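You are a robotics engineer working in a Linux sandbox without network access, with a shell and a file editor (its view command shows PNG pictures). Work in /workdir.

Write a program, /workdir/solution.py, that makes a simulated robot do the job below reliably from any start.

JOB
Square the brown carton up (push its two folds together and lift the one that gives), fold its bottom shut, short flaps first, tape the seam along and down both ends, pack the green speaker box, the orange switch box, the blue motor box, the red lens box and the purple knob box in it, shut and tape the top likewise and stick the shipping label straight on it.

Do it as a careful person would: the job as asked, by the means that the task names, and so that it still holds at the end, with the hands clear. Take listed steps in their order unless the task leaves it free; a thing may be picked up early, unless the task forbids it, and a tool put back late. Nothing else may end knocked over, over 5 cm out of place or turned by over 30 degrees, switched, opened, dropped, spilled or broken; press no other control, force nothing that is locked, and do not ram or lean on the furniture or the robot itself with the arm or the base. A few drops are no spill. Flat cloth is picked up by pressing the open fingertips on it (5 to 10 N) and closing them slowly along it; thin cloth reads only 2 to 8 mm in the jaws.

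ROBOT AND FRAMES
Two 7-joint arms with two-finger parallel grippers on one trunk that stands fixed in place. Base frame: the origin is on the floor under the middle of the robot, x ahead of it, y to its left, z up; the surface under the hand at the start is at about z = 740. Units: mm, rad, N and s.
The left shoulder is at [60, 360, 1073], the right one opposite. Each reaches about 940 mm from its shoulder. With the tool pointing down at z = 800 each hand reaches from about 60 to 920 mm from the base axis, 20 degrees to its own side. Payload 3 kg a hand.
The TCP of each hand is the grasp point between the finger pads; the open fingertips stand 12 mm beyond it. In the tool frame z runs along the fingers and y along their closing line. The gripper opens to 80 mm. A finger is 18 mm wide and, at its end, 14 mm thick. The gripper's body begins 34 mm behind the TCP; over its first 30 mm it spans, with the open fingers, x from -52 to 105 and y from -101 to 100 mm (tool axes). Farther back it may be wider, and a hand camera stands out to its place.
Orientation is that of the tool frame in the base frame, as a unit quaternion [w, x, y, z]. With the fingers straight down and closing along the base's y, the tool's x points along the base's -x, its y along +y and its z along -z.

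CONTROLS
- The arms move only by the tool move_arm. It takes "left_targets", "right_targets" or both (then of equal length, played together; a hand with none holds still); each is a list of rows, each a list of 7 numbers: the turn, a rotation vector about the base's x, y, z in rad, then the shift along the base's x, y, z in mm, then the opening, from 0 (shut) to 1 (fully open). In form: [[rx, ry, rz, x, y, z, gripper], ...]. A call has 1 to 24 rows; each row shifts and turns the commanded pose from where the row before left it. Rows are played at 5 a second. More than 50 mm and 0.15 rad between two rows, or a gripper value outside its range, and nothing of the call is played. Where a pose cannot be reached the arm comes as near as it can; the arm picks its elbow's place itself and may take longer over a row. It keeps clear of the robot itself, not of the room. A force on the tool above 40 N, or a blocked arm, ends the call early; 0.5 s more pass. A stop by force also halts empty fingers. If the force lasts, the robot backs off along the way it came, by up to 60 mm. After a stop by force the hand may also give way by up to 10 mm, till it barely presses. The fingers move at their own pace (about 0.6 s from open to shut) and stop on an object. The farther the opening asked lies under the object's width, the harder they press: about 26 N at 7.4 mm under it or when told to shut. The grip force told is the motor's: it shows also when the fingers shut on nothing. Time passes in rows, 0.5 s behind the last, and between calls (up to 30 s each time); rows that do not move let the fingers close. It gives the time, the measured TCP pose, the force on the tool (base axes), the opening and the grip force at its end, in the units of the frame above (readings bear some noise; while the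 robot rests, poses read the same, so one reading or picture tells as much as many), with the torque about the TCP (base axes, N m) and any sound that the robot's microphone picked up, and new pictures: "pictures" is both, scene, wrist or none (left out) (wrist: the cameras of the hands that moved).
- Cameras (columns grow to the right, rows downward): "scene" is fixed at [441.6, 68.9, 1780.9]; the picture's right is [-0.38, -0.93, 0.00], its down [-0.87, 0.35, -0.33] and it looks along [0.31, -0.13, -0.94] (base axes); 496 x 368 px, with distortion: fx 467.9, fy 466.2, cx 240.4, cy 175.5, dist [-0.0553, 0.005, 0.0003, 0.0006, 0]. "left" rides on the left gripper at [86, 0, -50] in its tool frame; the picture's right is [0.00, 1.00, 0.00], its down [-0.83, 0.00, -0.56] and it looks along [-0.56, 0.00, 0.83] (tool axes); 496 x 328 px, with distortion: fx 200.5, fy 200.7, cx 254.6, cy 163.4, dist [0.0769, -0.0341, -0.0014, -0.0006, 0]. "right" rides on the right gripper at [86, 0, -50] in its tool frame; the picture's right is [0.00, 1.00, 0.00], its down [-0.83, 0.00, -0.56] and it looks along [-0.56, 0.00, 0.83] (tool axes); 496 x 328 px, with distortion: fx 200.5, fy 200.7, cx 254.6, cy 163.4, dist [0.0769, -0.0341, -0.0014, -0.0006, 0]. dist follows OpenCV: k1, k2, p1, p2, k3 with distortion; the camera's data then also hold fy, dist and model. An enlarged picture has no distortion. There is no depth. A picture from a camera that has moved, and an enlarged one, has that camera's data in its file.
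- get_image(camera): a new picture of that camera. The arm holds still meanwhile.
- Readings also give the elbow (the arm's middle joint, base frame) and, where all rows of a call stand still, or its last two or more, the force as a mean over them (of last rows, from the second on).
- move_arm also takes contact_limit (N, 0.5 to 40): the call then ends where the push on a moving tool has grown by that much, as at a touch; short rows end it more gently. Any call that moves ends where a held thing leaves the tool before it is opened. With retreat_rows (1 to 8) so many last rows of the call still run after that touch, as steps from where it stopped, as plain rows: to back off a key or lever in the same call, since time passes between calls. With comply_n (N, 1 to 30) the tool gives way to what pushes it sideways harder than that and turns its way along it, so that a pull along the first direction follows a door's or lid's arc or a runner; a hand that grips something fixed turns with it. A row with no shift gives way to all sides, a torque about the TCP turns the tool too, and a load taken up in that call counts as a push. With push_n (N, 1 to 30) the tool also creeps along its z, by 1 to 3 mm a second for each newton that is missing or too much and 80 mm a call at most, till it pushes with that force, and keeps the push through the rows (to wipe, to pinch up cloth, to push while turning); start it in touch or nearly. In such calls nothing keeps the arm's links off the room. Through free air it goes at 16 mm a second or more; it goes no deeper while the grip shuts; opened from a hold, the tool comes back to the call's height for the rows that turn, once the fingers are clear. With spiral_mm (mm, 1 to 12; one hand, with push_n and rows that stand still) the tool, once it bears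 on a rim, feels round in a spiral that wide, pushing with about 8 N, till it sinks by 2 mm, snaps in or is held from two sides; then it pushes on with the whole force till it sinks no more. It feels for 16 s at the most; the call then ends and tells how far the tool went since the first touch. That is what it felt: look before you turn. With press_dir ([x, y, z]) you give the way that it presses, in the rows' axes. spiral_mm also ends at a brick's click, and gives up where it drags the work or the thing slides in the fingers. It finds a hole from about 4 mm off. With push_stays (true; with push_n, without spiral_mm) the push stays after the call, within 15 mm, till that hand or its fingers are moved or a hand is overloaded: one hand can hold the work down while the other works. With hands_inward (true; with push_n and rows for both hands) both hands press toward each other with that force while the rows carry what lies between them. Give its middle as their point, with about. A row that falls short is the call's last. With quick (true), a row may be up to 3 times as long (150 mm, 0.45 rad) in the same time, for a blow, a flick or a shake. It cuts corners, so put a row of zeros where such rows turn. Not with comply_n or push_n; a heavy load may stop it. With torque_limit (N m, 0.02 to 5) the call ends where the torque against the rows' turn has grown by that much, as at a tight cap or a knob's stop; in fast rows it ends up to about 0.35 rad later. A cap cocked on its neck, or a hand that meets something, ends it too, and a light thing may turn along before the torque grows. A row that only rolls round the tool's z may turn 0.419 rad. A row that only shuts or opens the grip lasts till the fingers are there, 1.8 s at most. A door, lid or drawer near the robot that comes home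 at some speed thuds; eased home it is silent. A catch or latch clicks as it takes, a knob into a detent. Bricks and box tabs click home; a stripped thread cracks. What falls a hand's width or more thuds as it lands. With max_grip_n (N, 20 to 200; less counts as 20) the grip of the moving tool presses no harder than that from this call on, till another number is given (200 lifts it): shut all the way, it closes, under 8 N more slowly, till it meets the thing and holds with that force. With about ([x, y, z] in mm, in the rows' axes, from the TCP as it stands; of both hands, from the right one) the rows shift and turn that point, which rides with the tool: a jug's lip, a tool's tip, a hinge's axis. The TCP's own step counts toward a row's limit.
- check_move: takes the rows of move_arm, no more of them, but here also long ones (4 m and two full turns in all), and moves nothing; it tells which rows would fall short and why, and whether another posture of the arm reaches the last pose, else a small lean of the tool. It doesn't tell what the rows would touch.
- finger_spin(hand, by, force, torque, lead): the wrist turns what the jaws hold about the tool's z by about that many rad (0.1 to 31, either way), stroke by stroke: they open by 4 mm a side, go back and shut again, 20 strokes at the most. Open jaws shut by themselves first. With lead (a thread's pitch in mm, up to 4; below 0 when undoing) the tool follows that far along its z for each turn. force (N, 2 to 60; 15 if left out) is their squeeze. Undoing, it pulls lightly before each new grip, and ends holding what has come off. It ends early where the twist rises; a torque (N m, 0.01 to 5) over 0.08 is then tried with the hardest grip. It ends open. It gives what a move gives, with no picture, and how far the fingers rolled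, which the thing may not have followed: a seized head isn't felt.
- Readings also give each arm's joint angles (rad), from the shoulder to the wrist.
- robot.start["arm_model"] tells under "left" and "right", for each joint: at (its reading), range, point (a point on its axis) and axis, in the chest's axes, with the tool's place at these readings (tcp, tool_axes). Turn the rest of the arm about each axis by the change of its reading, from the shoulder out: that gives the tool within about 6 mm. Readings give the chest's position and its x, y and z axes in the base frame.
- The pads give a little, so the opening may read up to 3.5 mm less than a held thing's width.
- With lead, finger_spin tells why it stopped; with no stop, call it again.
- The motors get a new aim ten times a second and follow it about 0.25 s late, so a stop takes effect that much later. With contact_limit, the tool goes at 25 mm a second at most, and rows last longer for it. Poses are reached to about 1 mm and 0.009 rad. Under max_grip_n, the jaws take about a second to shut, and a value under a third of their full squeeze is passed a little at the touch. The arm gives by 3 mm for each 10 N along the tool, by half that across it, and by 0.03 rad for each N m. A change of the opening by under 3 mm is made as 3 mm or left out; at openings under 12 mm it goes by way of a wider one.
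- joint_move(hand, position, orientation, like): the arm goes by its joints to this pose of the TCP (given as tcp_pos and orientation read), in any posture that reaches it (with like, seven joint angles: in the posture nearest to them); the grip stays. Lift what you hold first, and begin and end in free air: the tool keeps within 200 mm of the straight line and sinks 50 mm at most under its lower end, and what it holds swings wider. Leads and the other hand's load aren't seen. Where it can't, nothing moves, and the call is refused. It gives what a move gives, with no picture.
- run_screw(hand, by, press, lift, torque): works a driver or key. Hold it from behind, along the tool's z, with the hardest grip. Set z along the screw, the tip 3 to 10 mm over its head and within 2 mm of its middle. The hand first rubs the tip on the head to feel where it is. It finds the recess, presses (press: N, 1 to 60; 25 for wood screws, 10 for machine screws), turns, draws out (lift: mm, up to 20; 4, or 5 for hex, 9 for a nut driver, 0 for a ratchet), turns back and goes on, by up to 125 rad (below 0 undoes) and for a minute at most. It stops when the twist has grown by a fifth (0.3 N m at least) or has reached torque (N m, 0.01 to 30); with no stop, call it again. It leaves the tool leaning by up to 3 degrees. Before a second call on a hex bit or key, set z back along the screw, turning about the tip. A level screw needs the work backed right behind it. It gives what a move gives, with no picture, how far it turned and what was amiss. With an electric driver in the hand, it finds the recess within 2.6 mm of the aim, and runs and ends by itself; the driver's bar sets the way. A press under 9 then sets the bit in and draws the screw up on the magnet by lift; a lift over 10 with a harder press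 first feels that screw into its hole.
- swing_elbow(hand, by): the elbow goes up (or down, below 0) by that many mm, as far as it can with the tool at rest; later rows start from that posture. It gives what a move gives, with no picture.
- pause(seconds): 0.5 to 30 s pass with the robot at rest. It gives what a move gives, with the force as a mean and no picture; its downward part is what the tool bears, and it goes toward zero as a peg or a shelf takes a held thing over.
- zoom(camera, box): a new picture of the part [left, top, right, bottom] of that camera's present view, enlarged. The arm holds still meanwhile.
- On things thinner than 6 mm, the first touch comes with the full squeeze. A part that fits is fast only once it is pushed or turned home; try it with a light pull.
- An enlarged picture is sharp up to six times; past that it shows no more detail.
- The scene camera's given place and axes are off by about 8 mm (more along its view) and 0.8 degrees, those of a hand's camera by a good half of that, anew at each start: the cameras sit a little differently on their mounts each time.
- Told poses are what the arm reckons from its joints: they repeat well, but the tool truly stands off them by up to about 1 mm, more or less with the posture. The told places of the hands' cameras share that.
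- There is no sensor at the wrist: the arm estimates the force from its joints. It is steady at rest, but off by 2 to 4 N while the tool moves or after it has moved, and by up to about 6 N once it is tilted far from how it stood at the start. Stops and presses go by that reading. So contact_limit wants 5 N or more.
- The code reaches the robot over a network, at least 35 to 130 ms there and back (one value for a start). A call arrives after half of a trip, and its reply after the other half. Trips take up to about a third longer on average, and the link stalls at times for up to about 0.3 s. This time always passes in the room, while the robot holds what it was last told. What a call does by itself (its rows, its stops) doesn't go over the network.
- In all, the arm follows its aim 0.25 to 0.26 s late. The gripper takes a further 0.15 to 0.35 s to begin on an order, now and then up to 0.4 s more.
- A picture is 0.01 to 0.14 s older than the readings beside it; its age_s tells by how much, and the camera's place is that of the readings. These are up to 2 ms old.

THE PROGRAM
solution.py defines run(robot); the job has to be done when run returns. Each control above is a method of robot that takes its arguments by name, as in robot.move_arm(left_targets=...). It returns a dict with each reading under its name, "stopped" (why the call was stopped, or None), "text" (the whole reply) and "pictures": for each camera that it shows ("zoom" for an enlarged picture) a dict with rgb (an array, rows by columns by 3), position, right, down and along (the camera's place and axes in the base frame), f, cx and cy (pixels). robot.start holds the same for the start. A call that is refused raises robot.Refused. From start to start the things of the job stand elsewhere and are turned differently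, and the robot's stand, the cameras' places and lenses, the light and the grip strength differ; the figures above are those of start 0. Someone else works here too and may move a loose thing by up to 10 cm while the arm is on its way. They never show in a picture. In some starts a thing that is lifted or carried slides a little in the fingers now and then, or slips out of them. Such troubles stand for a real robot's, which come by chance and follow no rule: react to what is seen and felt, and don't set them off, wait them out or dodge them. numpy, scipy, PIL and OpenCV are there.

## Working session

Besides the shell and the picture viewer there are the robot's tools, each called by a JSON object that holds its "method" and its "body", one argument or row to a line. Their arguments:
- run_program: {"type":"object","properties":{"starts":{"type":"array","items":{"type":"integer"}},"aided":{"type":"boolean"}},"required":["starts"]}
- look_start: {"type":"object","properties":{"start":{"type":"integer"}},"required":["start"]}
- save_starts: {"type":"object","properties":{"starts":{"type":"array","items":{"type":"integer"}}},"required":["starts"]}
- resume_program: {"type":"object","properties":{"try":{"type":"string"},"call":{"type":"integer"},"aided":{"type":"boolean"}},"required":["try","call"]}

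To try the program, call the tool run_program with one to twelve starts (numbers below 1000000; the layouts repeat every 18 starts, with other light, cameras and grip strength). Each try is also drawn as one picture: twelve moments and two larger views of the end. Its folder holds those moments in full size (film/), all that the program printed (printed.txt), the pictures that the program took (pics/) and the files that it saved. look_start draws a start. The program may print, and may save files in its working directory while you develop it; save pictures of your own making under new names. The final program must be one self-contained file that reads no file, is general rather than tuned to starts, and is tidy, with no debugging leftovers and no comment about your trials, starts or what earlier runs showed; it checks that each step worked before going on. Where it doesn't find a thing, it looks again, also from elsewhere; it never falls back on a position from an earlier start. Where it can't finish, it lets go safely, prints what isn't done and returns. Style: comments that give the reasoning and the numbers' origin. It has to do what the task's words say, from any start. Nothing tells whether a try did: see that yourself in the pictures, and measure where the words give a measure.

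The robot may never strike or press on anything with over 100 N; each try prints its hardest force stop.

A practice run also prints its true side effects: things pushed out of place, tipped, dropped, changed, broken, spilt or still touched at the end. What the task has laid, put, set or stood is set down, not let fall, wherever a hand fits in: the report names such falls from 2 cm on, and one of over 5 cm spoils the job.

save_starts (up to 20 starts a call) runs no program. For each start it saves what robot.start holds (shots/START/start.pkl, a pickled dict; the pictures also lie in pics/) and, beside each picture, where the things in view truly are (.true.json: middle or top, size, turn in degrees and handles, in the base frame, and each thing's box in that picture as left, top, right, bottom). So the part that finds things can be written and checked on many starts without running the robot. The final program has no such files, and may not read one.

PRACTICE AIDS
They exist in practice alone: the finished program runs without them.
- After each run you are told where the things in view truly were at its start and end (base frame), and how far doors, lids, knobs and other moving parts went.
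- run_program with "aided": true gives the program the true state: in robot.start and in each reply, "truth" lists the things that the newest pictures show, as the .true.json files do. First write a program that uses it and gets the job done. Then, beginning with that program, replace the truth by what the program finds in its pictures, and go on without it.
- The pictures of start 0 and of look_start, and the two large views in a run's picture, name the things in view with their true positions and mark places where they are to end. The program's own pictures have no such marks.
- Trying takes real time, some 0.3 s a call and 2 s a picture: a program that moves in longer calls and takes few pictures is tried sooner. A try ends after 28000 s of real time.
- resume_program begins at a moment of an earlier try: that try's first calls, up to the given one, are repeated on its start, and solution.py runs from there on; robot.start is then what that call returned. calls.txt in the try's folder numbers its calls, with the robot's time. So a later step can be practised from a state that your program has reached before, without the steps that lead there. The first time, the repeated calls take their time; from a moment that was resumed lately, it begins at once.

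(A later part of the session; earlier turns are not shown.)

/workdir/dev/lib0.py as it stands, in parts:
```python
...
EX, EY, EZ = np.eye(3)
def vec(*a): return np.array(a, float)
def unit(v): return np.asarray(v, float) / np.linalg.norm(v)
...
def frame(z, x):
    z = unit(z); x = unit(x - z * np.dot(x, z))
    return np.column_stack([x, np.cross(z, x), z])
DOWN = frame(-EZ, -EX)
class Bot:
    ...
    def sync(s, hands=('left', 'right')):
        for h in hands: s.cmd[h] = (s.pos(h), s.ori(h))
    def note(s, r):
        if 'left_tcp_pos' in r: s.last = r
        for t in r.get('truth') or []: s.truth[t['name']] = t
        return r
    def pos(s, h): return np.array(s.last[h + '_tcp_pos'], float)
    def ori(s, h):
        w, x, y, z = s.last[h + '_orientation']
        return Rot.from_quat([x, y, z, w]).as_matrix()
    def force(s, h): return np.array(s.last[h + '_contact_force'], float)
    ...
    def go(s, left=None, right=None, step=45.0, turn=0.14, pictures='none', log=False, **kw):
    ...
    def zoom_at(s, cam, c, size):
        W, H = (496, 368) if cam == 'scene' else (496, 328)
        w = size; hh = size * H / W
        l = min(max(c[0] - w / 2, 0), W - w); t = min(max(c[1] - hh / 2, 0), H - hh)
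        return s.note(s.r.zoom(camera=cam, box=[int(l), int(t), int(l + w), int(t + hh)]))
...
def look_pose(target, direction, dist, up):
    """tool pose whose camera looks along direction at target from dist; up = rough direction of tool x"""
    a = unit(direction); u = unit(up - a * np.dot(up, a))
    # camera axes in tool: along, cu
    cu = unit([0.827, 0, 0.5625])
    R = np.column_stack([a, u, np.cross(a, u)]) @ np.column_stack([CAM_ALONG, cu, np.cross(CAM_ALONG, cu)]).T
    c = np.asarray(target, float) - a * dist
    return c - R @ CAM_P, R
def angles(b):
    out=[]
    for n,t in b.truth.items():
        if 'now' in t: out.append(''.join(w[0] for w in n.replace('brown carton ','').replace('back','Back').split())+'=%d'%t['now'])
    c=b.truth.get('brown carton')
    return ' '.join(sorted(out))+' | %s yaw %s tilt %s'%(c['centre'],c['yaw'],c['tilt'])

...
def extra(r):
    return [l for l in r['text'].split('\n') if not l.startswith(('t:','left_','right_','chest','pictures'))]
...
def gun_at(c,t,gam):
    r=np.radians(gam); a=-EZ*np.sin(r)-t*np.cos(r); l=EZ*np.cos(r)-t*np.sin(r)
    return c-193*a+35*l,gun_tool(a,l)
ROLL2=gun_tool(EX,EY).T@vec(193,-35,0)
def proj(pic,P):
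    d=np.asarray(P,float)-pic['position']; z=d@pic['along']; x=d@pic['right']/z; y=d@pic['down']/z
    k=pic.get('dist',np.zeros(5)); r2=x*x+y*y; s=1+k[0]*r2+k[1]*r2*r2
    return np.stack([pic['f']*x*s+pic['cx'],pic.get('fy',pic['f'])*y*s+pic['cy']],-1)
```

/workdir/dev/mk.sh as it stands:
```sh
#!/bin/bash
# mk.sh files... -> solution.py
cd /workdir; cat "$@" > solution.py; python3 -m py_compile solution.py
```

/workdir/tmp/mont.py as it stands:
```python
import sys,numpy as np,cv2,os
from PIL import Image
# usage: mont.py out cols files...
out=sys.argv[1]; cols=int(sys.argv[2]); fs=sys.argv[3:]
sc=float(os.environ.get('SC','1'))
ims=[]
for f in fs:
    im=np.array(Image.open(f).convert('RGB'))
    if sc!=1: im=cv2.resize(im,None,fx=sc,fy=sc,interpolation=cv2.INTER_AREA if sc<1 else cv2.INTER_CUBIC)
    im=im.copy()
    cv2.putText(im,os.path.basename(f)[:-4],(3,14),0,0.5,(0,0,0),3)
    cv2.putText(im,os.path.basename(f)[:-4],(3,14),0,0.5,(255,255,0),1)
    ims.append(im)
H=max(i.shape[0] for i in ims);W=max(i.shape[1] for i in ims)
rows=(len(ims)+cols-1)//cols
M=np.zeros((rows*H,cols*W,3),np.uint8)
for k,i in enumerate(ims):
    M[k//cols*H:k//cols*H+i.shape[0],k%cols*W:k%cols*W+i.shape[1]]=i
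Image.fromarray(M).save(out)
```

View /workdir/tmp/m.png

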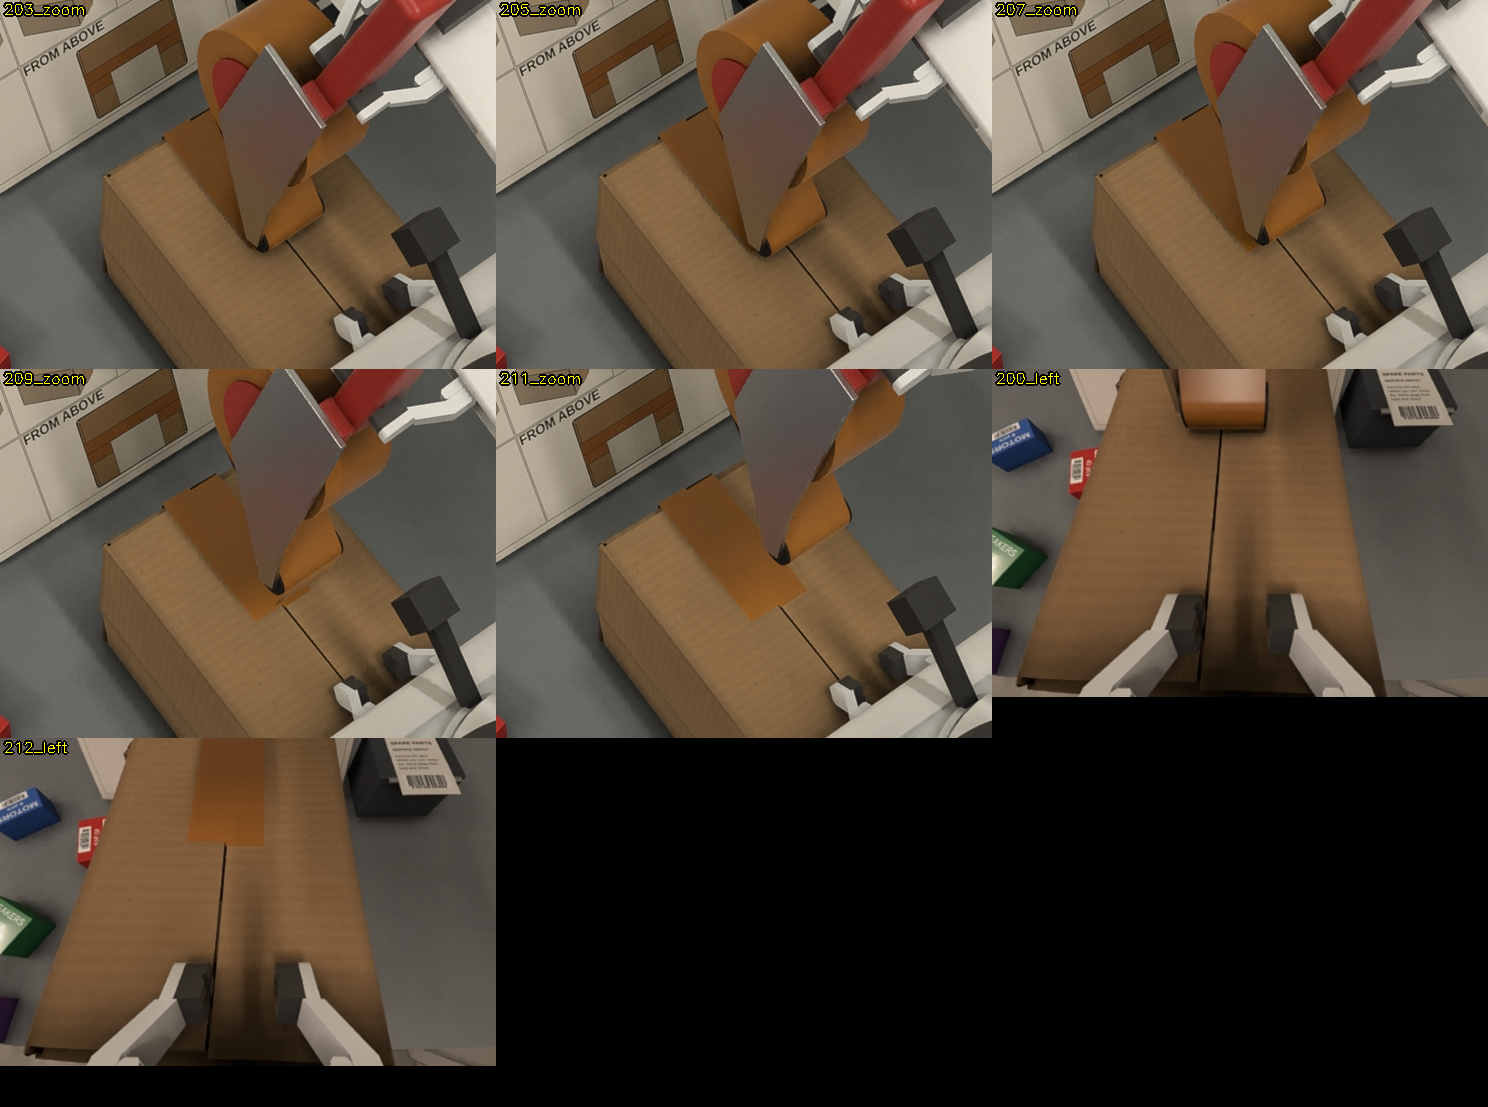

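```bash
cd /workdir; tail -1 runs/033_start12/calls.txt | cut -c1-150; cat > dev/e20.py <<'E'
def run(robot):
    b=Bot(robot)
    p,R=b.cmd['right']
    b.go(right=[(p+vec(-50,-200,50),R)])
    p,R=b.cmd['left']
    b.go(left=[(p+vec(0,0,20),R)],step=5)
    b.go(left=[(p+vec(0,100,150),R)])
    q,Q=look_pose(vec(771,8,880),unit([-0.6,-0.5,-0.6]),230,EZ)
    print(q,Q)
    r=b.note(robot.joint_move(hand='left',position=list(q),orientation=list(Rot.from_matrix(Q).as_quat()[[3,0,1,2]])))
    b.sync()
    pic=b.note(robot.get_image(camera='left'))['pictures']['left']
    b.zoom_at('left',proj(pic,vec(771,8,880)),200)
    pic=b.note(robot.get_image(camera='scene'))['pictures']['scene']
    b.zoom_at('scene',proj(pic,vec(660,7,880)),200)
    print(angles(b))
E
dev/mk.sh dev/lib0.py dev/e20.py
```

```text
163 363.3 s get_image
```

{"method": "resume_program", "body": {
  "try": "033_start12",
  "call": 163,
  "aided": true
}}

```text
start 12: the program crashed; ended at 369 s after 4 calls; force stops 0; side effects: wj tape gun is still touched; picture: runs/034_start12/film.png
truly, at the start (base frame, mm): brown carton middle [700.0, 65.0, 742.0], turned -90.0 degrees; green speaker box middle [649.0, 310.0, 757.0], turned -117.0 degrees; brown carton inside top [655.0, 65.0, 818.0], turned -90.0 degrees; orange switch box middle [640.0, 418.0, 757.0], turned 77.0 degrees; blue motor box middle [837.0, 366.0, 757.0], turned 125.0 degrees; red lens box middle [758.0, 228.0, 757.0], turned -175.0 degrees; purple knob box middle [539.0, 319.0, 757.0], turned 87.0 degrees; shipping label middle [870.0, -245.0, 815.0], turned -90.0 degrees; brown carton back bottom flap middle [611.0, -85.0, 751.0], turned to 0.0 degrees (shut 90.0, open 0.0); brown carton back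 wall middle [700.0, -85.0, 751.0], turned to 178.0 degrees (shut 90.0, open 0.0); brown carton back top flap middle [789.0, -85.0, 751.0], turned to 0.0 degrees (shut 90.0, open 0.0); brown carton front bottom flap middle [611.0, 65.0, 742.0], turned to 0.0 degrees (shut 90.0, open 0.0); brown carton left bottom flap middle [615.0, 100.0, 748.0], turned to 0.0 degrees (shut 90.0, open 0.0); brown carton left wall middle [700.0, 100.0, 748.0], turned to 2.0 degrees (shut 90.0, open 0.0); brown carton front top flap middle [789.0, 65.0, 742.0], turned to 0.0 degrees (shut 90.0, open 0.0); brown carton left top flap middle [785.0, 100.0, 748.0], turned to 0.0 degrees (shut 90.0, open 0.0)
truly, at the end (base frame, mm): brown carton middle [655.0, -77.0, 866.0], turned -1.0 degrees; green speaker box middle [649.0, 310.0, 757.0], turned -117.0 degrees; brown carton inside top [657.0, 0.0, 911.0], turned -1.0 degrees; orange switch box middle [640.0, 418.0, 757.0], turned 77.0 degrees; blue motor box middle [837.0, 366.0, 757.0], turned 125.0 degrees; red lens box middle [778.0, 223.0, 757.0], turned -166.0 degrees; purple knob box middle [539.0, 319.0, 757.0], turned 87.0 degrees; shipping label middle [870.0, -245.0, 815.0], turned -90.0 degrees; red tape gun middle [632.0, -195.0, 1218.0], turned 2.0 degrees; brown carton left bottom flap middle [584.0, 1.0, 913.0], turned to 90.0 degrees (shut 90.0, open 0.0); brown carton back bottom flap middle [660.0, 38.0, 917.0], turned to 90.3 degrees (shut 90.0, open 0.0); brown carton front bottom flap middle [656.0, -39.0, 917.0], turned to 90.3 degrees (shut 90.0, open 0.0); brown carton back wall middle [661.0, 76.0, 866.0], turned to 91.1 degrees (shut 90.0, open 0.0); brown carton left wall middle [546.0, 3.0, 866.0], turned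 to 88.9 degrees (shut 90.0, open 0.0); brown carton right bottom flap middle [732.0, -2.0, 913.0], turned to 90.0 degrees (shut 90.0, open 0.0); brown carton back top flap middle [661.0, 76.0, 778.0], turned to 1.2 degrees (shut 90.0, open 0.0)
truly, parts that move: brown carton back bottom flap turns from 90 (shut) to 0 (open) degrees: 0 at the start, 0 to 90.3 on the way, 90.3 at the end; brown carton back wall turns from 90 (shut) to 0 (open) degrees: 178 at the start, 91.1 to 178 on the way, 91.1 at the end; brown carton back top flap turns from 90 (shut) to 0 (open) degrees: 0 at the start, 0 to 7.3 on the way, 1.2 at the end; brown carton front bottom flap turns from 90 (shut) to 0 (open) degrees: 0 at the start, 0 to 90.3 on the way, 90.3 at the end; brown carton left bottom flap turns from 90 (shut) to 0 (open) degrees: 0 at the start, 0 to 90.1 on the way, 90 at the end; brown carton left wall turns from 90 (shut) to 0 (open) degrees: 2 at the start, 2 to 88.9 on the way, 88.9 at the end; brown carton front top flap turns from 90 (shut) to 0 (open) degrees: 0 at the start, 0 to 0 on the way, 0 at the end; brown carton left top flap turns from 90 (shut) to 0 (open) degrees: 0 at the start, 0 to 0 on the way, -0 at the end
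[876.6  96.  931.4] [[-0.  -0.6 -0.8]
 [-0.   0.8 -0.6]
 [ 1.   0.  -0.1]]
Traceback (most recent call last):
  File "solution.py", line 114, in run
    r=b.note(robot.joint_move(hand='left',position=list(q),orientation=list(Rot.from_matrix(Q).as_quat()[[3,0,1,2]])))
             ~~~~~~~~~~~~~~~~^^^^^^^^^^^^^^^^^^^^^^^^^^^^^^^^^^^^^^^^^^^^^^^^^^^^^^^^^^^^^^^^^^^^^^^^^^^^^^^^^^^^^^^^
Refused: it found no way there; nothing moved
```

```bash
cd /workdir; cat > dev/e20.py <<'E'
def run(robot):
    b=Bot(robot)
    p,R=b.cmd['right']
    b.go(right=[(p+vec(-50,-200,50),R)])
    p,R=b.cmd['left']
    b.go(left=[(p+vec(0,0,20),R)],step=5)
    b.go(left=[(p+vec(0,100,150),R),(vec(700,200,1050),DOWN),(vec(850,100,980),frame(-EZ,unit([0.5,1,0])))],log=True)
    pic=b.note(robot.get_image(camera='left'))['pictures']['left']
    b.zoom_at('left',proj(pic,vec(771,0,880)),200)
    pic=b.note(robot.get_image(camera='scene'))['pictures']['scene']
    b.zoom_at('scene',proj(pic,vec(660,7,880)),200)
    print(angles(b))
E
dev/mk.sh dev/lib0.py dev/e20.py
```

```text
(no output)
```

{"method": "resume_program", "body": {
  "try": "033_start12",
  "call": 163,
  "aided": true
}}

```text
start 12: the program ran to its end; ended at 372 s after 8 calls; force stops 0; side effects: wj tape gun is still touched; picture: runs/035_start12/film.png
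truly, at the start (base frame, mm): brown carton middle [700.0, 65.0, 742.0], turned -90.0 degrees; green speaker box middle [649.0, 310.0, 757.0], turned -117.0 degrees; brown carton inside top [655.0, 65.0, 818.0], turned -90.0 degrees; orange switch box middle [640.0, 418.0, 757.0], turned 77.0 degrees; blue motor box middle [837.0, 366.0, 757.0], turned 125.0 degrees; red lens box middle [758.0, 228.0, 757.0], turned -175.0 degrees; purple knob box middle [539.0, 319.0, 757.0], turned 87.0 degrees; shipping label middle [870.0, -245.0, 815.0], turned -90.0 degrees; brown carton back bottom flap middle [611.0, -85.0, 751.0], turned to 0.0 degrees (shut 90.0, open 0.0); brown carton back wall middle [700.0, -85.0, 751.0], turned to 178.0 degrees (shut 90.0, open 0.0); brown carton back top flap middle [789.0, -85.0, 751.0], turned to 0.0 degrees (shut 90.0, open 0.0); brown carton front bottom flap middle [611.0, 65.0, 742.0], turned to 0.0 degrees (shut 90.0, open 0.0); brown carton left bottom flap middle [615.0, 100.0, 748.0], turned to 0.0 degrees (shut 90.0, open 0.0); brown carton left wall middle [700.0, 100.0, 748.0], turned to 2.0 degrees (shut 90.0, open 0.0); brown carton front top flap middle [789.0, 65.0, 742.0], turned to 0.0 degrees (shut 90.0, open 0.0); brown carton left top flap middle [785.0, 100.0, 748.0], turned to 0.0 degrees (shut 90.0, open 0.0)
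truly, at the end (base frame, mm): brown carton middle [655.0, -80.0, 866.0], turned -1.0 degrees; green speaker box middle [649.0, 310.0, 757.0], turned -117.0 degrees; brown carton inside top [657.0, -3.0, 911.0], turned -1.0 degrees; orange switch box middle [640.0, 418.0, 757.0], turned 77.0 degrees; blue motor box middle [837.0, 366.0, 757.0], turned 125.0 degrees; red lens box middle [778.0, 223.0, 757.0], turned -166.0 degrees; purple knob box middle [539.0, 319.0, 757.0], turned 87.0 degrees; shipping label middle [870.0, -245.0, 815.0], turned -90.0 degrees; red tape gun middle [631.0, -196.0, 1218.0], turned 2.0 degrees; brown carton back bottom flap middle [660.0, 35.0, 917.0], turned to 90.3 degrees (shut 90.0, open 0.0); brown carton back wall middle [661.0, 74.0, 866.0], turned to 91.1 degrees (shut 90.0, open 0.0); brown carton left bottom flap middle [584.0, -2.0, 913.0], turned to 90.0 degrees (shut 90.0, open 0.0); brown carton right bottom flap middle [732.0, -4.0, 913.0], turned to 90.0 degrees (shut 90.0, open 0.0); brown carton front bottom flap middle [656.0, -42.0, 917.0], turned to 90.3 degrees (shut 90.0, open 0.0); brown carton left wall middle [546.0, 0.0, 866.0], turned to 88.9 degrees (shut 90.0, open 0.0); brown carton right wall middle [770.0, -6.0, 866.0], turned to 88.9 degrees (shut 90.0, open 0.0)
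truly, parts that move: brown carton back bottom flap turns from 90 (shut) to 0 (open) degrees: 0 at the start, 0 to 90.3 on the way, 90.3 at the end; brown carton back wall turns from 90 (shut) to 0 (open) degrees: 178 at the start, 91.1 to 178 on the way, 91.1 at the end; brown carton back top flap turns from 90 (shut) to 0 (open) degrees: 0 at the start, 0 to 1.1 on the way, 1.1 at the end; brown carton front bottom flap turns from 90 (shut) to 0 (open) degrees: 0 at the start, 0 to 90.3 on the way, 90.3 at the end; brown carton left bottom flap turns from 90 (shut) to 0 (open) degrees: 0 at the start, 0 to 90.1 on the way, 90 at the end; brown carton left wall turns from 90 (shut) to 0 (open) degrees: 2 at the start, 2 to 88.9 on the way, 88.9 at the end; brown carton front top flap turns from 90 (shut) to 0 (open) degrees: 0 at the start, 0 to 0 on the way, 0 at the end; brown carton left top flap turns from 90 (shut) to 0 (open) degrees: 0 at the start, 0 to 0 on the way, -0 at the end
  left [ 634.   146.8 1057.9] F [ 0.5 -0.5  4.1] w 28.1 0.0 stop: None
Bbf=90 Btf=1 Bw=91 fbf=90 lbf=90 ltf=0 lw=88 rbf=90 rw=88 | [655.0, -80.0, 866.0] yaw -1.0 tilt 90
```

```bash
cd /workdir; SC=1.5 python3 tmp/mont.py tmp/m.png 2 $(ls runs/035_start12/pics/*.png | tail -4)
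```

```text
(no output)
```

View /workdir/tmp/m.png

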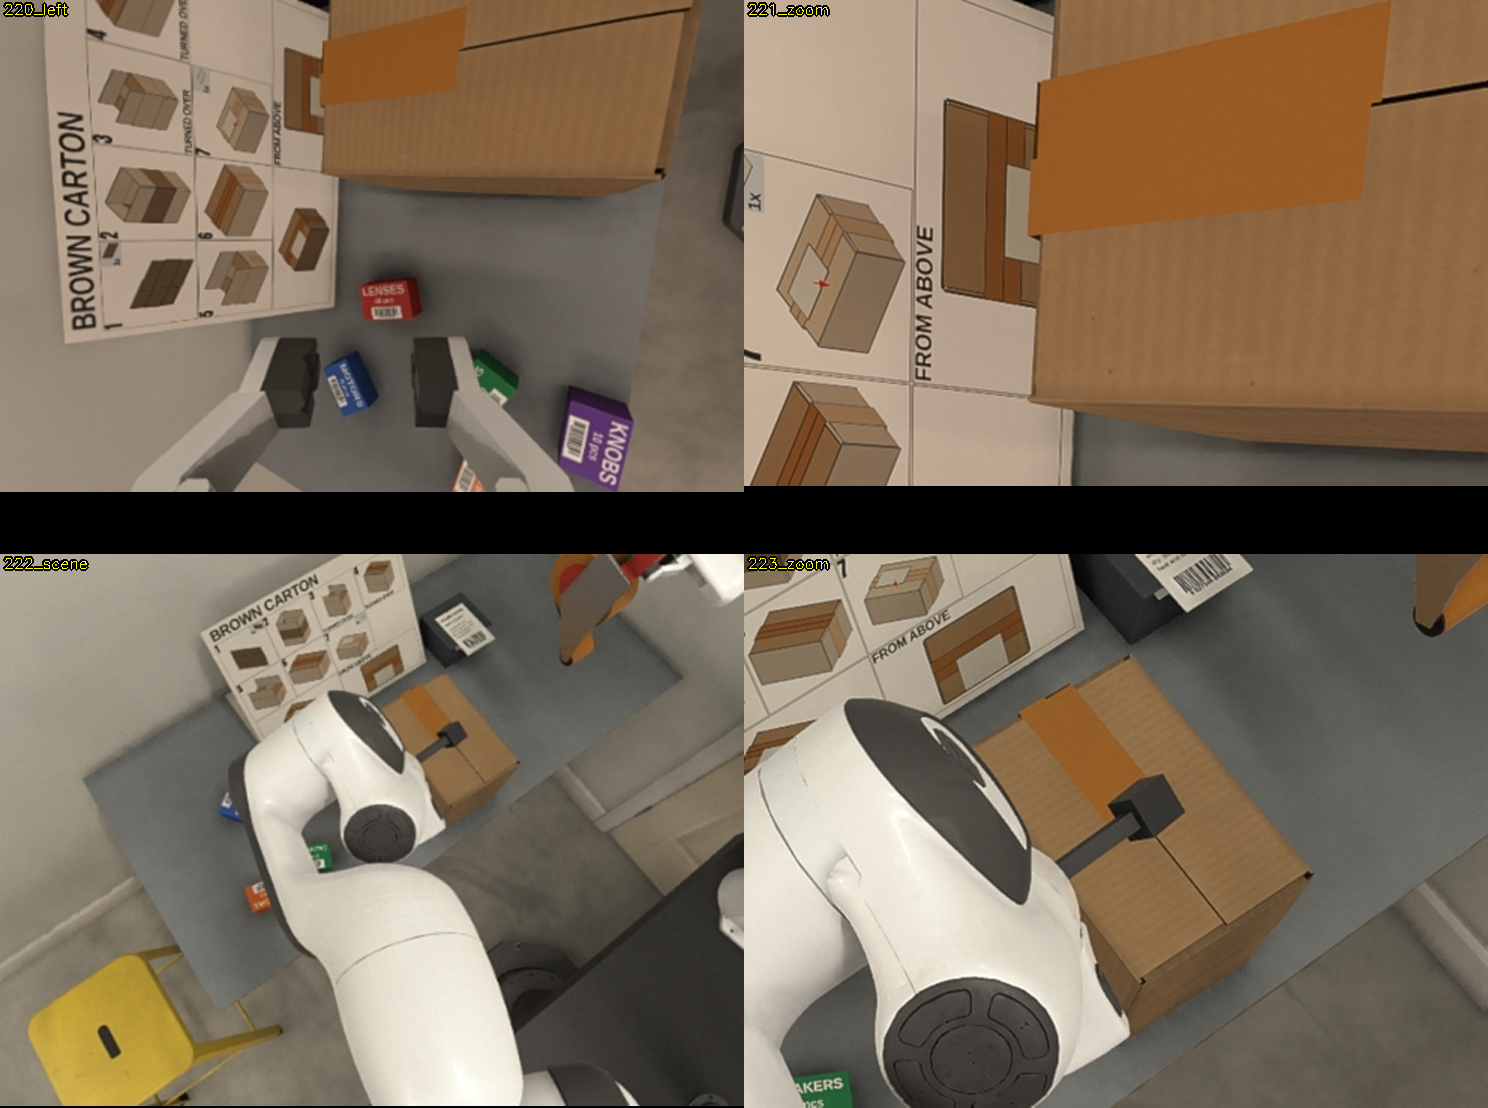

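```bash
cd /workdir; sed -i 's/,(vec(700,200,1050),DOWN)//' dev/e20.py; sed -i "s/^    pic=b.note(robot.get_image(camera='scene')).*//; s/^    b.zoom_at('scene'.*//" dev/e20.py; dev/mk.sh dev/lib0.py dev/e20.py
```

```text
(no output)
```

{"method": "resume_program", "body": {
  "try": "033_start12",
  "call": 163,
  "aided": true
}}

```text
start 12: the program ran to its end; ended at 371 s after 5 calls; force stops 0; side effects: wj tape gun is still touched; picture: runs/036_start12/film.png
truly, at the start (base frame, mm): brown carton middle [700.0, 65.0, 742.0], turned -90.0 degrees; green speaker box middle [649.0, 310.0, 757.0], turned -117.0 degrees; brown carton inside top [655.0, 65.0, 818.0], turned -90.0 degrees; orange switch box middle [640.0, 418.0, 757.0], turned 77.0 degrees; blue motor box middle [837.0, 366.0, 757.0], turned 125.0 degrees; red lens box middle [758.0, 228.0, 757.0], turned -175.0 degrees; purple knob box middle [539.0, 319.0, 757.0], turned 87.0 degrees; shipping label middle [870.0, -245.0, 815.0], turned -90.0 degrees; brown carton back bottom flap middle [611.0, -85.0, 751.0], turned to 0.0 degrees (shut 90.0, open 0.0); brown carton back wall middle [700.0, -85.0, 751.0], turned to 178.0 degrees (shut 90.0, open 0.0); brown carton back top flap middle [789.0, -85.0, 751.0], turned to 0.0 degrees (shut 90.0, open 0.0); brown carton front bottom flap middle [611.0, 65.0, 742.0], turned to 0.0 degrees (shut 90.0, open 0.0); brown carton left bottom flap middle [615.0, 100.0, 748.0], turned to 0.0 degrees (shut 90.0, open 0.0); brown carton left wall middle [700.0, 100.0, 748.0], turned to 2.0 degrees (shut 90.0, open 0.0); brown carton front top flap middle [789.0, 65.0, 742.0], turned to 0.0 degrees (shut 90.0, open 0.0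); brown carton left top flap middle [785.0, 100.0, 748.0], turned to 0.0 degrees (shut 90.0, open 0.0)
truly, at the end (base frame, mm): brown carton middle [655.0, -80.0, 866.0], turned -1.0 degrees; green speaker box middle [649.0, 310.0, 757.0], turned -117.0 degrees; orange switch box middle [640.0, 418.0, 757.0], turned 77.0 degrees; blue motor box middle [837.0, 366.0, 757.0], turned 125.0 degrees; red lens box middle [778.0, 223.0, 757.0], turned -166.0 degrees; purple knob box middle [539.0, 319.0, 757.0], turned 87.0 degrees; shipping label middle [870.0, -245.0, 815.0], turned -90.0 degrees; red tape gun middle [632.0, -196.0, 1218.0], turned 2.0 degrees; brown carton right bottom flap middle [732.0, -4.0, 913.0], turned to 90.0 degrees (shut 90.0, open 0.0); brown carton right wall middle [770.0, -6.0, 866.0], turned to 88.9 degrees (shut 90.0, open 0.0); brown carton back bottom flap middle [660.0, 35.0, 917.0], turned to 90.3 degrees (shut 90.0, open 0.0); brown carton back wall middle [661.0, 74.0, 866.0], turned to 91.1 degrees (shut 90.0, open 0.0); leaflet middle [981.0, 50.0, 873.0], turned -90.0 degrees; brown carton front bottom flap middle [656.0, -42.0, 917.0], turned to 90.3 degrees (shut 90.0, open 0.0); brown carton right top flap middle [770.0, -6.0, 782.0], turned to -0.0 degrees (shut 90.0, open 0.0); brown carton back top flap middle [661.0, 73.0, 778.0], turned to 1.1 degrees (shut 90.0, open 0.0)
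truly, parts that move: brown carton back bottom flap turns from 90 (shut) to 0 (open) degrees: 0 at the start, 0 to 90.3 on the way, 90.3 at the end; brown carton back wall turns from 90 (shut) to 0 (open) degrees: 178 at the start, 91.1 to 178 on the way, 91.1 at the end; brown carton back top flap turns from 90 (shut) to 0 (open) degrees: 0 at the start, 0 to 1.1 on the way, 1.1 at the end; brown carton front bottom flap turns from 90 (shut) to 0 (open) degrees: 0 at the start, 0 to 90.3 on the way, 90.3 at the end; brown carton left bottom flap turns from 90 (shut) to 0 (open) degrees: 0 at the start, 0 to 90.1 on the way, 90 at the end; brown carton left wall turns from 90 (shut) to 0 (open) degrees: 2 at the start, 2 to 88.9 on the way, 88.9 at the end; brown carton front top flap turns from 90 (shut) to 0 (open) degrees: 0 at the start, 0 to 0 on the way, 0 at the end; brown carton left top flap turns from 90 (shut) to 0 (open) degrees: 0 at the start, 0 to 0 on the way, -0 at the end
  left [825.8 101.2 983.3] F [ 0.1 -0.3  3. ] w 28.1 0.0 stop: None
Bbf=90 Btf=1 Bw=91 fbf=90 lbf=90 ltf=0 lw=88 rbf=90 rtf=0 rw=88 | [655.0, -80.0, 866.0] yaw -1.0 tilt 90
```

```bash
cd /workdir; SC=1.5 python3 tmp/mont.py tmp/m.png 2 $(ls runs/036_start12/pics/*.png | tail -2)
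```

```text
(no output)
```

View /workdir/tmp/m.png

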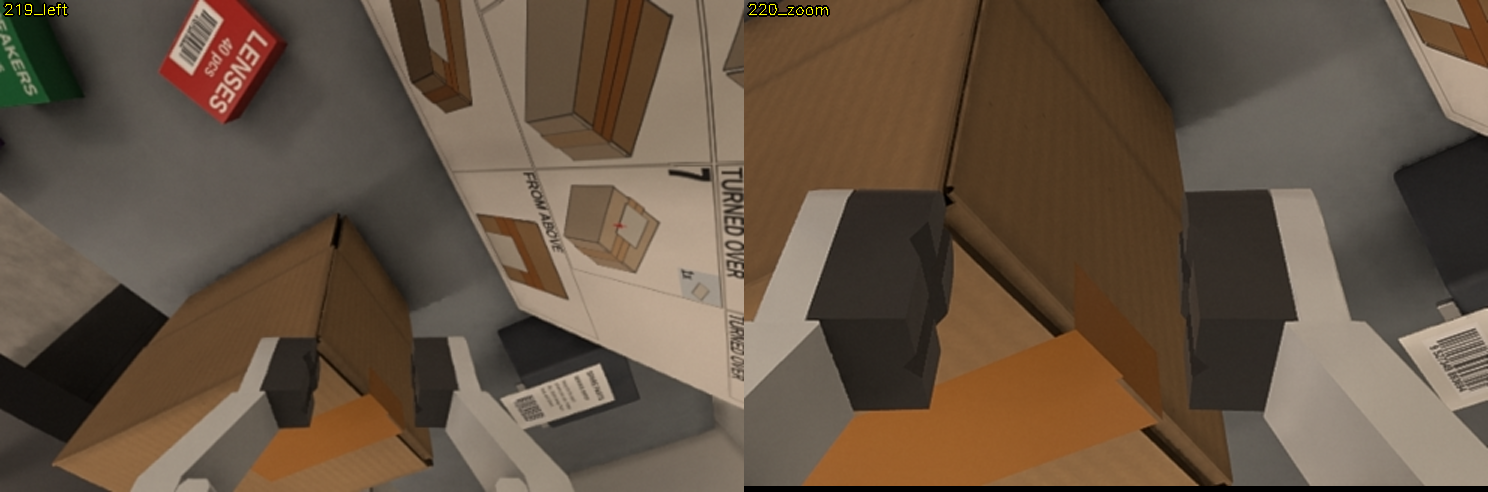

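```bash
cd /workdir
cat > dev/e21.py <<'E'
def run(robot):
    b=Bot(robot)
    pic=b.note(robot.get_image(camera='scene'))['pictures']['scene']
    def s(tag):
        Rr=b.ori('right')
        print(tag,b.pos('right')+Rr@ROLL2,b.force('right'),b.last.get('right_mean force'),b.last['right_torque'],b.last['right_grip_width'],b.last['stopped'],[l for l in extra(b.last) if 'joints allow' not in l and 'stops so' not in l])
    G=lambda x,z,g: gun_at(vec(x,3,z),-EX,g)
    Z=lambda: b.zoom_at('scene',proj(pic,vec(710,7,920)),130)
    b.go(right=[G(760,950,80)]); b.go(right=[G(760,936,80)]*4); s('above')
    x=760
    for z in (931,930,929,928,927,926):
        b.go(right=[G(x,z,80),G(x-20,z,80)]+[G(x-20,z,80)]*3,step=5); s(z); x-=20
    b.go(right=[G(x,940,80)],step=8); s('up')
    b.go(right=[G(x-10,1030,80)],step=20); s('up')
    Z()
E
dev/mk.sh dev/lib0.py dev/e21.py
```

```text
(no output)
```

{"method": "resume_program", "body": {
  "try": "030_start12",
  "call": 131,
  "aided": true
}}

```text
start 12: the program ran to its end; ended at 361 s after 12 calls; force stops 0; side effects: wj carton back bottom is still touched; wj carton front bottom is still touched; wj tape gun is still touched; picture: runs/037_start12/film.png
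truly, at the start (base frame, mm): brown carton middle [700.0, 65.0, 742.0], turned -90.0 degrees; green speaker box middle [649.0, 310.0, 757.0], turned -117.0 degrees; brown carton inside top [655.0, 65.0, 818.0], turned -90.0 degrees; orange switch box middle [640.0, 418.0, 757.0], turned 77.0 degrees; blue motor box middle [837.0, 366.0, 757.0], turned 125.0 degrees; red lens box middle [758.0, 228.0, 757.0], turned -175.0 degrees; purple knob box middle [539.0, 319.0, 757.0], turned 87.0 degrees; shipping label middle [870.0, -245.0, 815.0], turned -90.0 degrees; brown carton back bottom flap middle [611.0, -85.0, 751.0], turned to 0.0 degrees (shut 90.0, open 0.0); brown carton back wall middle [700.0, -85.0, 751.0], turned to 178.0 degrees (shut 90.0, open 0.0); brown carton back top flap middle [789.0, -85.0, 751.0], turned to 0.0 degrees (shut 90.0, open 0.0); brown carton front bottom flap middle [611.0, 65.0, 742.0], turned to 0.0 degrees (shut 90.0, open 0.0); brown carton left bottom flap middle [615.0, 100.0, 748.0], turned to 0.0 degrees (shut 90.0, open 0.0); brown carton left wall middle [700.0, 100.0, 748.0], turned to 2.0 degrees (shut 90.0, open 0.0); brown carton front top flap middle [789.0, 65.0, 742.0], turned to 0.0 degrees (shut 90.0, open 0.0); brown carton left top flap middle [785.0, 100.0, 748.0], turned to 0.0 degrees (shut 90.0, open 0.0)
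truly, at the end (base frame, mm): brown carton middle [656.0, -69.0, 866.0], turned -1.0 degrees; green speaker box middle [649.0, 310.0, 757.0], turned -117.0 degrees; brown carton inside top [657.0, 8.0, 911.0], turned -1.0 degrees; orange switch box middle [640.0, 418.0, 757.0], turned 77.0 degrees; blue motor box middle [837.0, 366.0, 757.0], turned 125.0 degrees; red lens box middle [778.0, 223.0, 757.0], turned -166.0 degrees; purple knob box middle [539.0, 319.0, 757.0], turned 87.0 degrees; shipping label middle [870.0, -245.0, 815.0], turned -90.0 degrees; brown carton left bottom flap middle [585.0, 9.0, 913.0], turned to 90.0 degrees (shut 90.0, open 0.0); brown carton left wall middle [547.0, 10.0, 866.0], turned to 88.9 degrees (shut 90.0, open 0.0); red tape gun middle [656.0, 4.0, 1181.0], turned 7.0 degrees; brown carton front bottom flap middle [656.0, -31.0, 917.0], turned to 90.3 degrees (shut 90.0, open 0.0); brown carton back bottom flap middle [661.0, 46.0, 917.0], turned to 90.3 degrees (shut 90.0, open 0.0); brown carton back wall middle [662.0, 85.0, 866.0], turned to 91.1 degrees (shut 90.0, open 0.0); brown carton left top flap middle [547.0, 10.0, 781.0], turned to -0.0 degrees (shut 90.0, open 0.0); brown carton right bottom flap middle [732.0, 7.0, 913.0], turned to 90.0 degrees (shut 90.0, open 0.0)
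truly, parts that move: brown carton back bottom flap turns from 90 (shut) to 0 (open) degrees: 0 at the start, 0 to 90.3 on the way, 90.3 at the end; brown carton back wall turns from 90 (shut) to 0 (open) degrees: 178 at the start, 91 to 178 on the way, 91.1 at the end; brown carton back top flap turns from 90 (shut) to 0 (open) degrees: 0 at the start, 0 to 0 on the way, 0 at the end; brown carton front bottom flap turns from 90 (shut) to 0 (open) degrees: 0 at the start, 0 to 90.3 on the way, 90.3 at the end; brown carton left bottom flap turns from 90 (shut) to 0 (open) degrees: 0 at the start, 0 to 90 on the way, 90 at the end; brown carton left wall turns from 90 (shut) to 0 (open) degrees: 2 at the start, 2 to 89 on the way, 88.9 at the end; brown carton front top flap turns from 90 (shut) to 0 (open) degrees: 0 at the start, 0 to 0 on the way, 0 at the end; brown carton left top flap turns from 90 (shut) to 0 (open) degrees: 0 at the start, 0 to 0 on the way, -0 at the end
above [758.3   3.3 935.8] [-0.9  0.4 -5.5] [-0.46, 0.31, -5.95] [0.07, 0.07, -0.1] 21.8 None []
931 [738.8   2.8 931.6] [ 1.6  1.4 -7.2] [1.48, 1.45, -7.18] [0.25, 0.0, 0.06] 21.8 None []
930 [718.3   2.4 930.2] [ 1.2  1.6 -6.1] [0.96, 1.23, -6.12] [-0.01, 0.16, 0.15] 21.8 None []
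929 [698.6   2.8 928.7] [ 1.2 -0.1 -6.2] [1.08, -0.23, -6.2] [0.18, 0.07, 0.33] 21.8 None []
928 [678.2   2.5 928.3] [ 2.3  1.  -4.7] [2.08, 1.06, -4.75] [-0.03, 0.16, 0.23] 21.8 None []
927 [658.5   2.  927.1] [ 1.3 -0.5 -4. ] [1.03, -0.43, -4.13] [0.01, 0.11, 0.09] 21.8 None []
926 [638.7   2.2 926.8] [ 0.8  1.2 -0.1] [1.07, 0.94, -1.57] [0.0, 0.04, 0.11] 21.8 None ['heard: rip']
up [638.7   2.4 940. ] [ 0.1  1.2 -6.2] None [0.04, -0.04, 0.02] 21.8 None []
up [ 629.     2.5 1030.2] [ 1.   2.2 -7. ] None [0.16, 0.02, 0.1] 21.8 None ['heard: snap']
```

```bash
cd /workdir; SC=1.5 python3 tmp/mont.py tmp/m.png 1 $(ls runs/037_start12/pics/*.png | tail -1)
```

```text
(no output)
```

View /workdir/tmp/m.png

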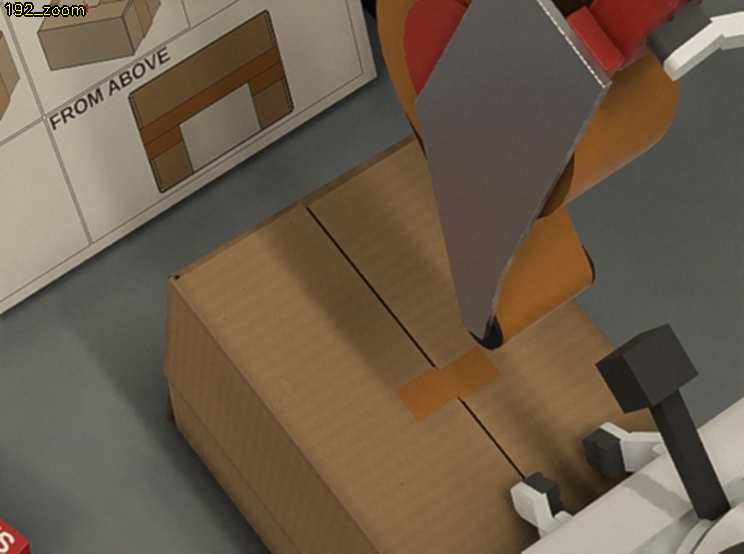

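```bash
cd /workdir
python3 - <<'E'
import json,glob,pickle
for s in range(18):
    T={}
    for f in glob.glob(f'shots/{s}/pics/*.true.json'):
        d=json.load(open(f))
        for t in (d if isinstance(d,list) else d.get('things',d)):
            T[t['name']]=t
    def g(n):
        t=T.get(n); 
        return '(%d,%d,%d)'%(t['centre'][0],t['centre'][1],t['yaw']) if t and 'centre' in t else '?'
    d=pickle.load(open(f'shots/{s}/start.pkl','rb'))
    bx=sorted([(int(t['centre'][0]),int(t['centre'][1])) for n,t in T.items() if n.endswith('box')],key=lambda p:p[1])
    print(s,'C',g('brown carton'),'G',g('red tape gun'),'L',g('shipping label'),'B',g('leaflet'),bx)
E
sed -n 1,80p dev/kin.py
```

```text
0 C (664,-163,-75) G ? L (943,-450,-88) B ? [(644, 31), (832, 66), (907, 166), (731, 175), (774, 307)]
1 C (700,15,-90) G ? L (870,-295,-90) B ? [(797, 166), (620, 202), (566, 315), (828, 326), (712, 330)]
2 C (737,-64,-94) G ? L (908,-352,-80) B ? [(591, 173), (834, 213), (706, 217), (561, 273), (719, 319)]
3 C (660,-35,-92) G ? L (887,-343,-88) B ? [(651, 144), (786, 170), (630, 250), (777, 283), (625, 378)]
4 C (695,-23,-91) G ? L (931,-307,-87) B ? [(765, 206), (569, 240), (686, 258), (800, 323), (627, 381)]
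5 C (694,-45,-95) G ? L (897,-354,-86) B ? [(692, 162), (584, 207), (702, 268), (821, 277), (600, 322)]
6 C (686,-33,-107) G ? L (870,-295,-90) B ? [(583, 169), (745, 174), (706, 276), (889, 310), (676, 410)]
7 C (672,37,-91) G ? L (894,-304,-87) B ? [(733, 201), (613, 223), (602, 334), (868, 366), (712, 387)]
8 C (707,-70,-105) G ? L (907,-381,-91) B ? [(795, 105), (592, 164), (842, 260), (718, 331), (590, 340)]
9 C (682,-68,-77) G ? L (947,-366,-105) B ? [(834, 114), (717, 139), (624, 160), (859, 228), (755, 339)]
10 C (672,-103,-100) G ? L (907,-422,-94) B ? [(576, 96), (740, 98), (868, 183), (562, 209), (682, 228)]
11 C (671,-11,-84) G ? L (904,-318,-104) B ? [(729, 189), (822, 241), (598, 265), (740, 351), (605, 402)]
12 C (700,65,-90) G ? L (870,-245,-90) B ? [(758, 228), (649, 310), (539, 319), (837, 366), (640, 418)]
13 C (739,-133,-100) G ? L (947,-395,-90) B ? [(760, 55), (642, 131), (903, 185), (794, 196), (679, 335)]
14 C (701,-19,-104) G (674,-456,10) L (870,-295,-90) B ? [(806, 150), (706, 162), (809, 262), (720, 312), (634, 316)]
15 C (707,-33,-87) G ? L (915,-356,-108) B ? [(571, 127), (766, 157), (598, 234), (774, 277), (708, 387)]
16 C (656,-82,-99) G ? L (925,-417,-97) B ? [(756, 99), (635, 120), (918, 186), (585, 264), (746, 335)]
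17 C (693,-176,-98) G ? L (930,-463,-115) B ? [(555, 66), (646, 73), (809, 165), (586, 236), (684, 242)]
import pickle, numpy as np
from scipy.spatial.transform import Rotation as Rot
from scipy.optimize import least_squares
AM=pickle.load(open('/workdir/shots/0/start.pkl','rb'))['arm_model']
CH=np.array([0,0,1073.])
def rodr(a,t):
    K=np.array([[0,-a[2],a[1]],[a[2],0,-a[0]],[-a[1],a[0],0]])
    return np.eye(3)+np.sin(t)*K+(1-np.cos(t))*K@K
class Arm:
    def __init__(s,h):
        m=AM[h]; s.at=np.array(m['at']); s.rng=np.array(m['range']); s.P=np.array(m['point'])+CH
        s.A=np.array(m['axis']); s.A/=np.linalg.norm(s.A,axis=1)[:,None]
        s.tcp=np.array(m['tcp'])+CH; s.R=Rot.from_matrix(np.array(m['tool_axes']).T).as_matrix()
    def fk(s,q,full=False):
        R=np.eye(3); t=np.zeros(3); P=[];A=[]
        for i in range(7):
            P.append(R@s.P[i]+t); A.append(R@s.A[i])
            Q=rodr(s.A[i],q[i]-s.at[i]); t=t+R@(s.P[i]-Q@s.P[i]); R=R@Q
        if full: return R@s.tcp+t,R@s.R,np.array(P),np.array(A)
        return R@s.tcp+t,R@s.R
    def ik(s,p,R,q0=None,it=100,mar=0.03,null=0.1):
        q=(s.at if q0 is None else q0).copy(); mid=s.rng.mean(1); half=(s.rng[:,1]-s.rng[:,0])/2
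        for k in range(it):
            a,B,P,A=s.fk(q,True)
            e=np.r_[(p-a)/300,Rot.from_matrix(R@B.T).as_rotvec()]
            if np.linalg.norm(e)<1e-4 and k>10: break
            J=np.vstack([np.cross(A,a-P).T/300,A.T])
            Ji=J.T@np.linalg.inv(J@J.T+1e-3*np.eye(6))
            u=(q-mid)/half
            dq=Ji@e+(np.eye(7)-np.linalg.pinv(J)@J)@(-null*u**5*(k<it*0.7))
            n=np.abs(dq).max()
            if n>0.3: dq*=0.3/n
            q=np.clip(q+dq,s.rng[:,0]+mar,s.rng[:,1]-mar)
        a,B=s.fk(q)
        return q,np.linalg.norm(p-a),np.linalg.norm(Rot.from_matrix(R@B.T).as_rotvec())
    def margin(s,q): return np.minimum(q-s.rng[:,0],s.rng[:,1]-q)
    def best(s,p,R,n=20,seed=0):
        rs=np.random.RandomState(seed); out=[]
        for k in range(n):
            q0=s.at if k==0 else s.rng[:,0]+rs.rand(7)*(s.rng[:,1]-s.rng[:,0])
            q,e,r=s.ik(p,R,q0)
            if e<2 and r<0.02: out.append((s.margin(q).min(),q))
        return sorted(out,key=lambda x:-x[0])
ARM={h:Arm(h) for h in ('left','right')}
```

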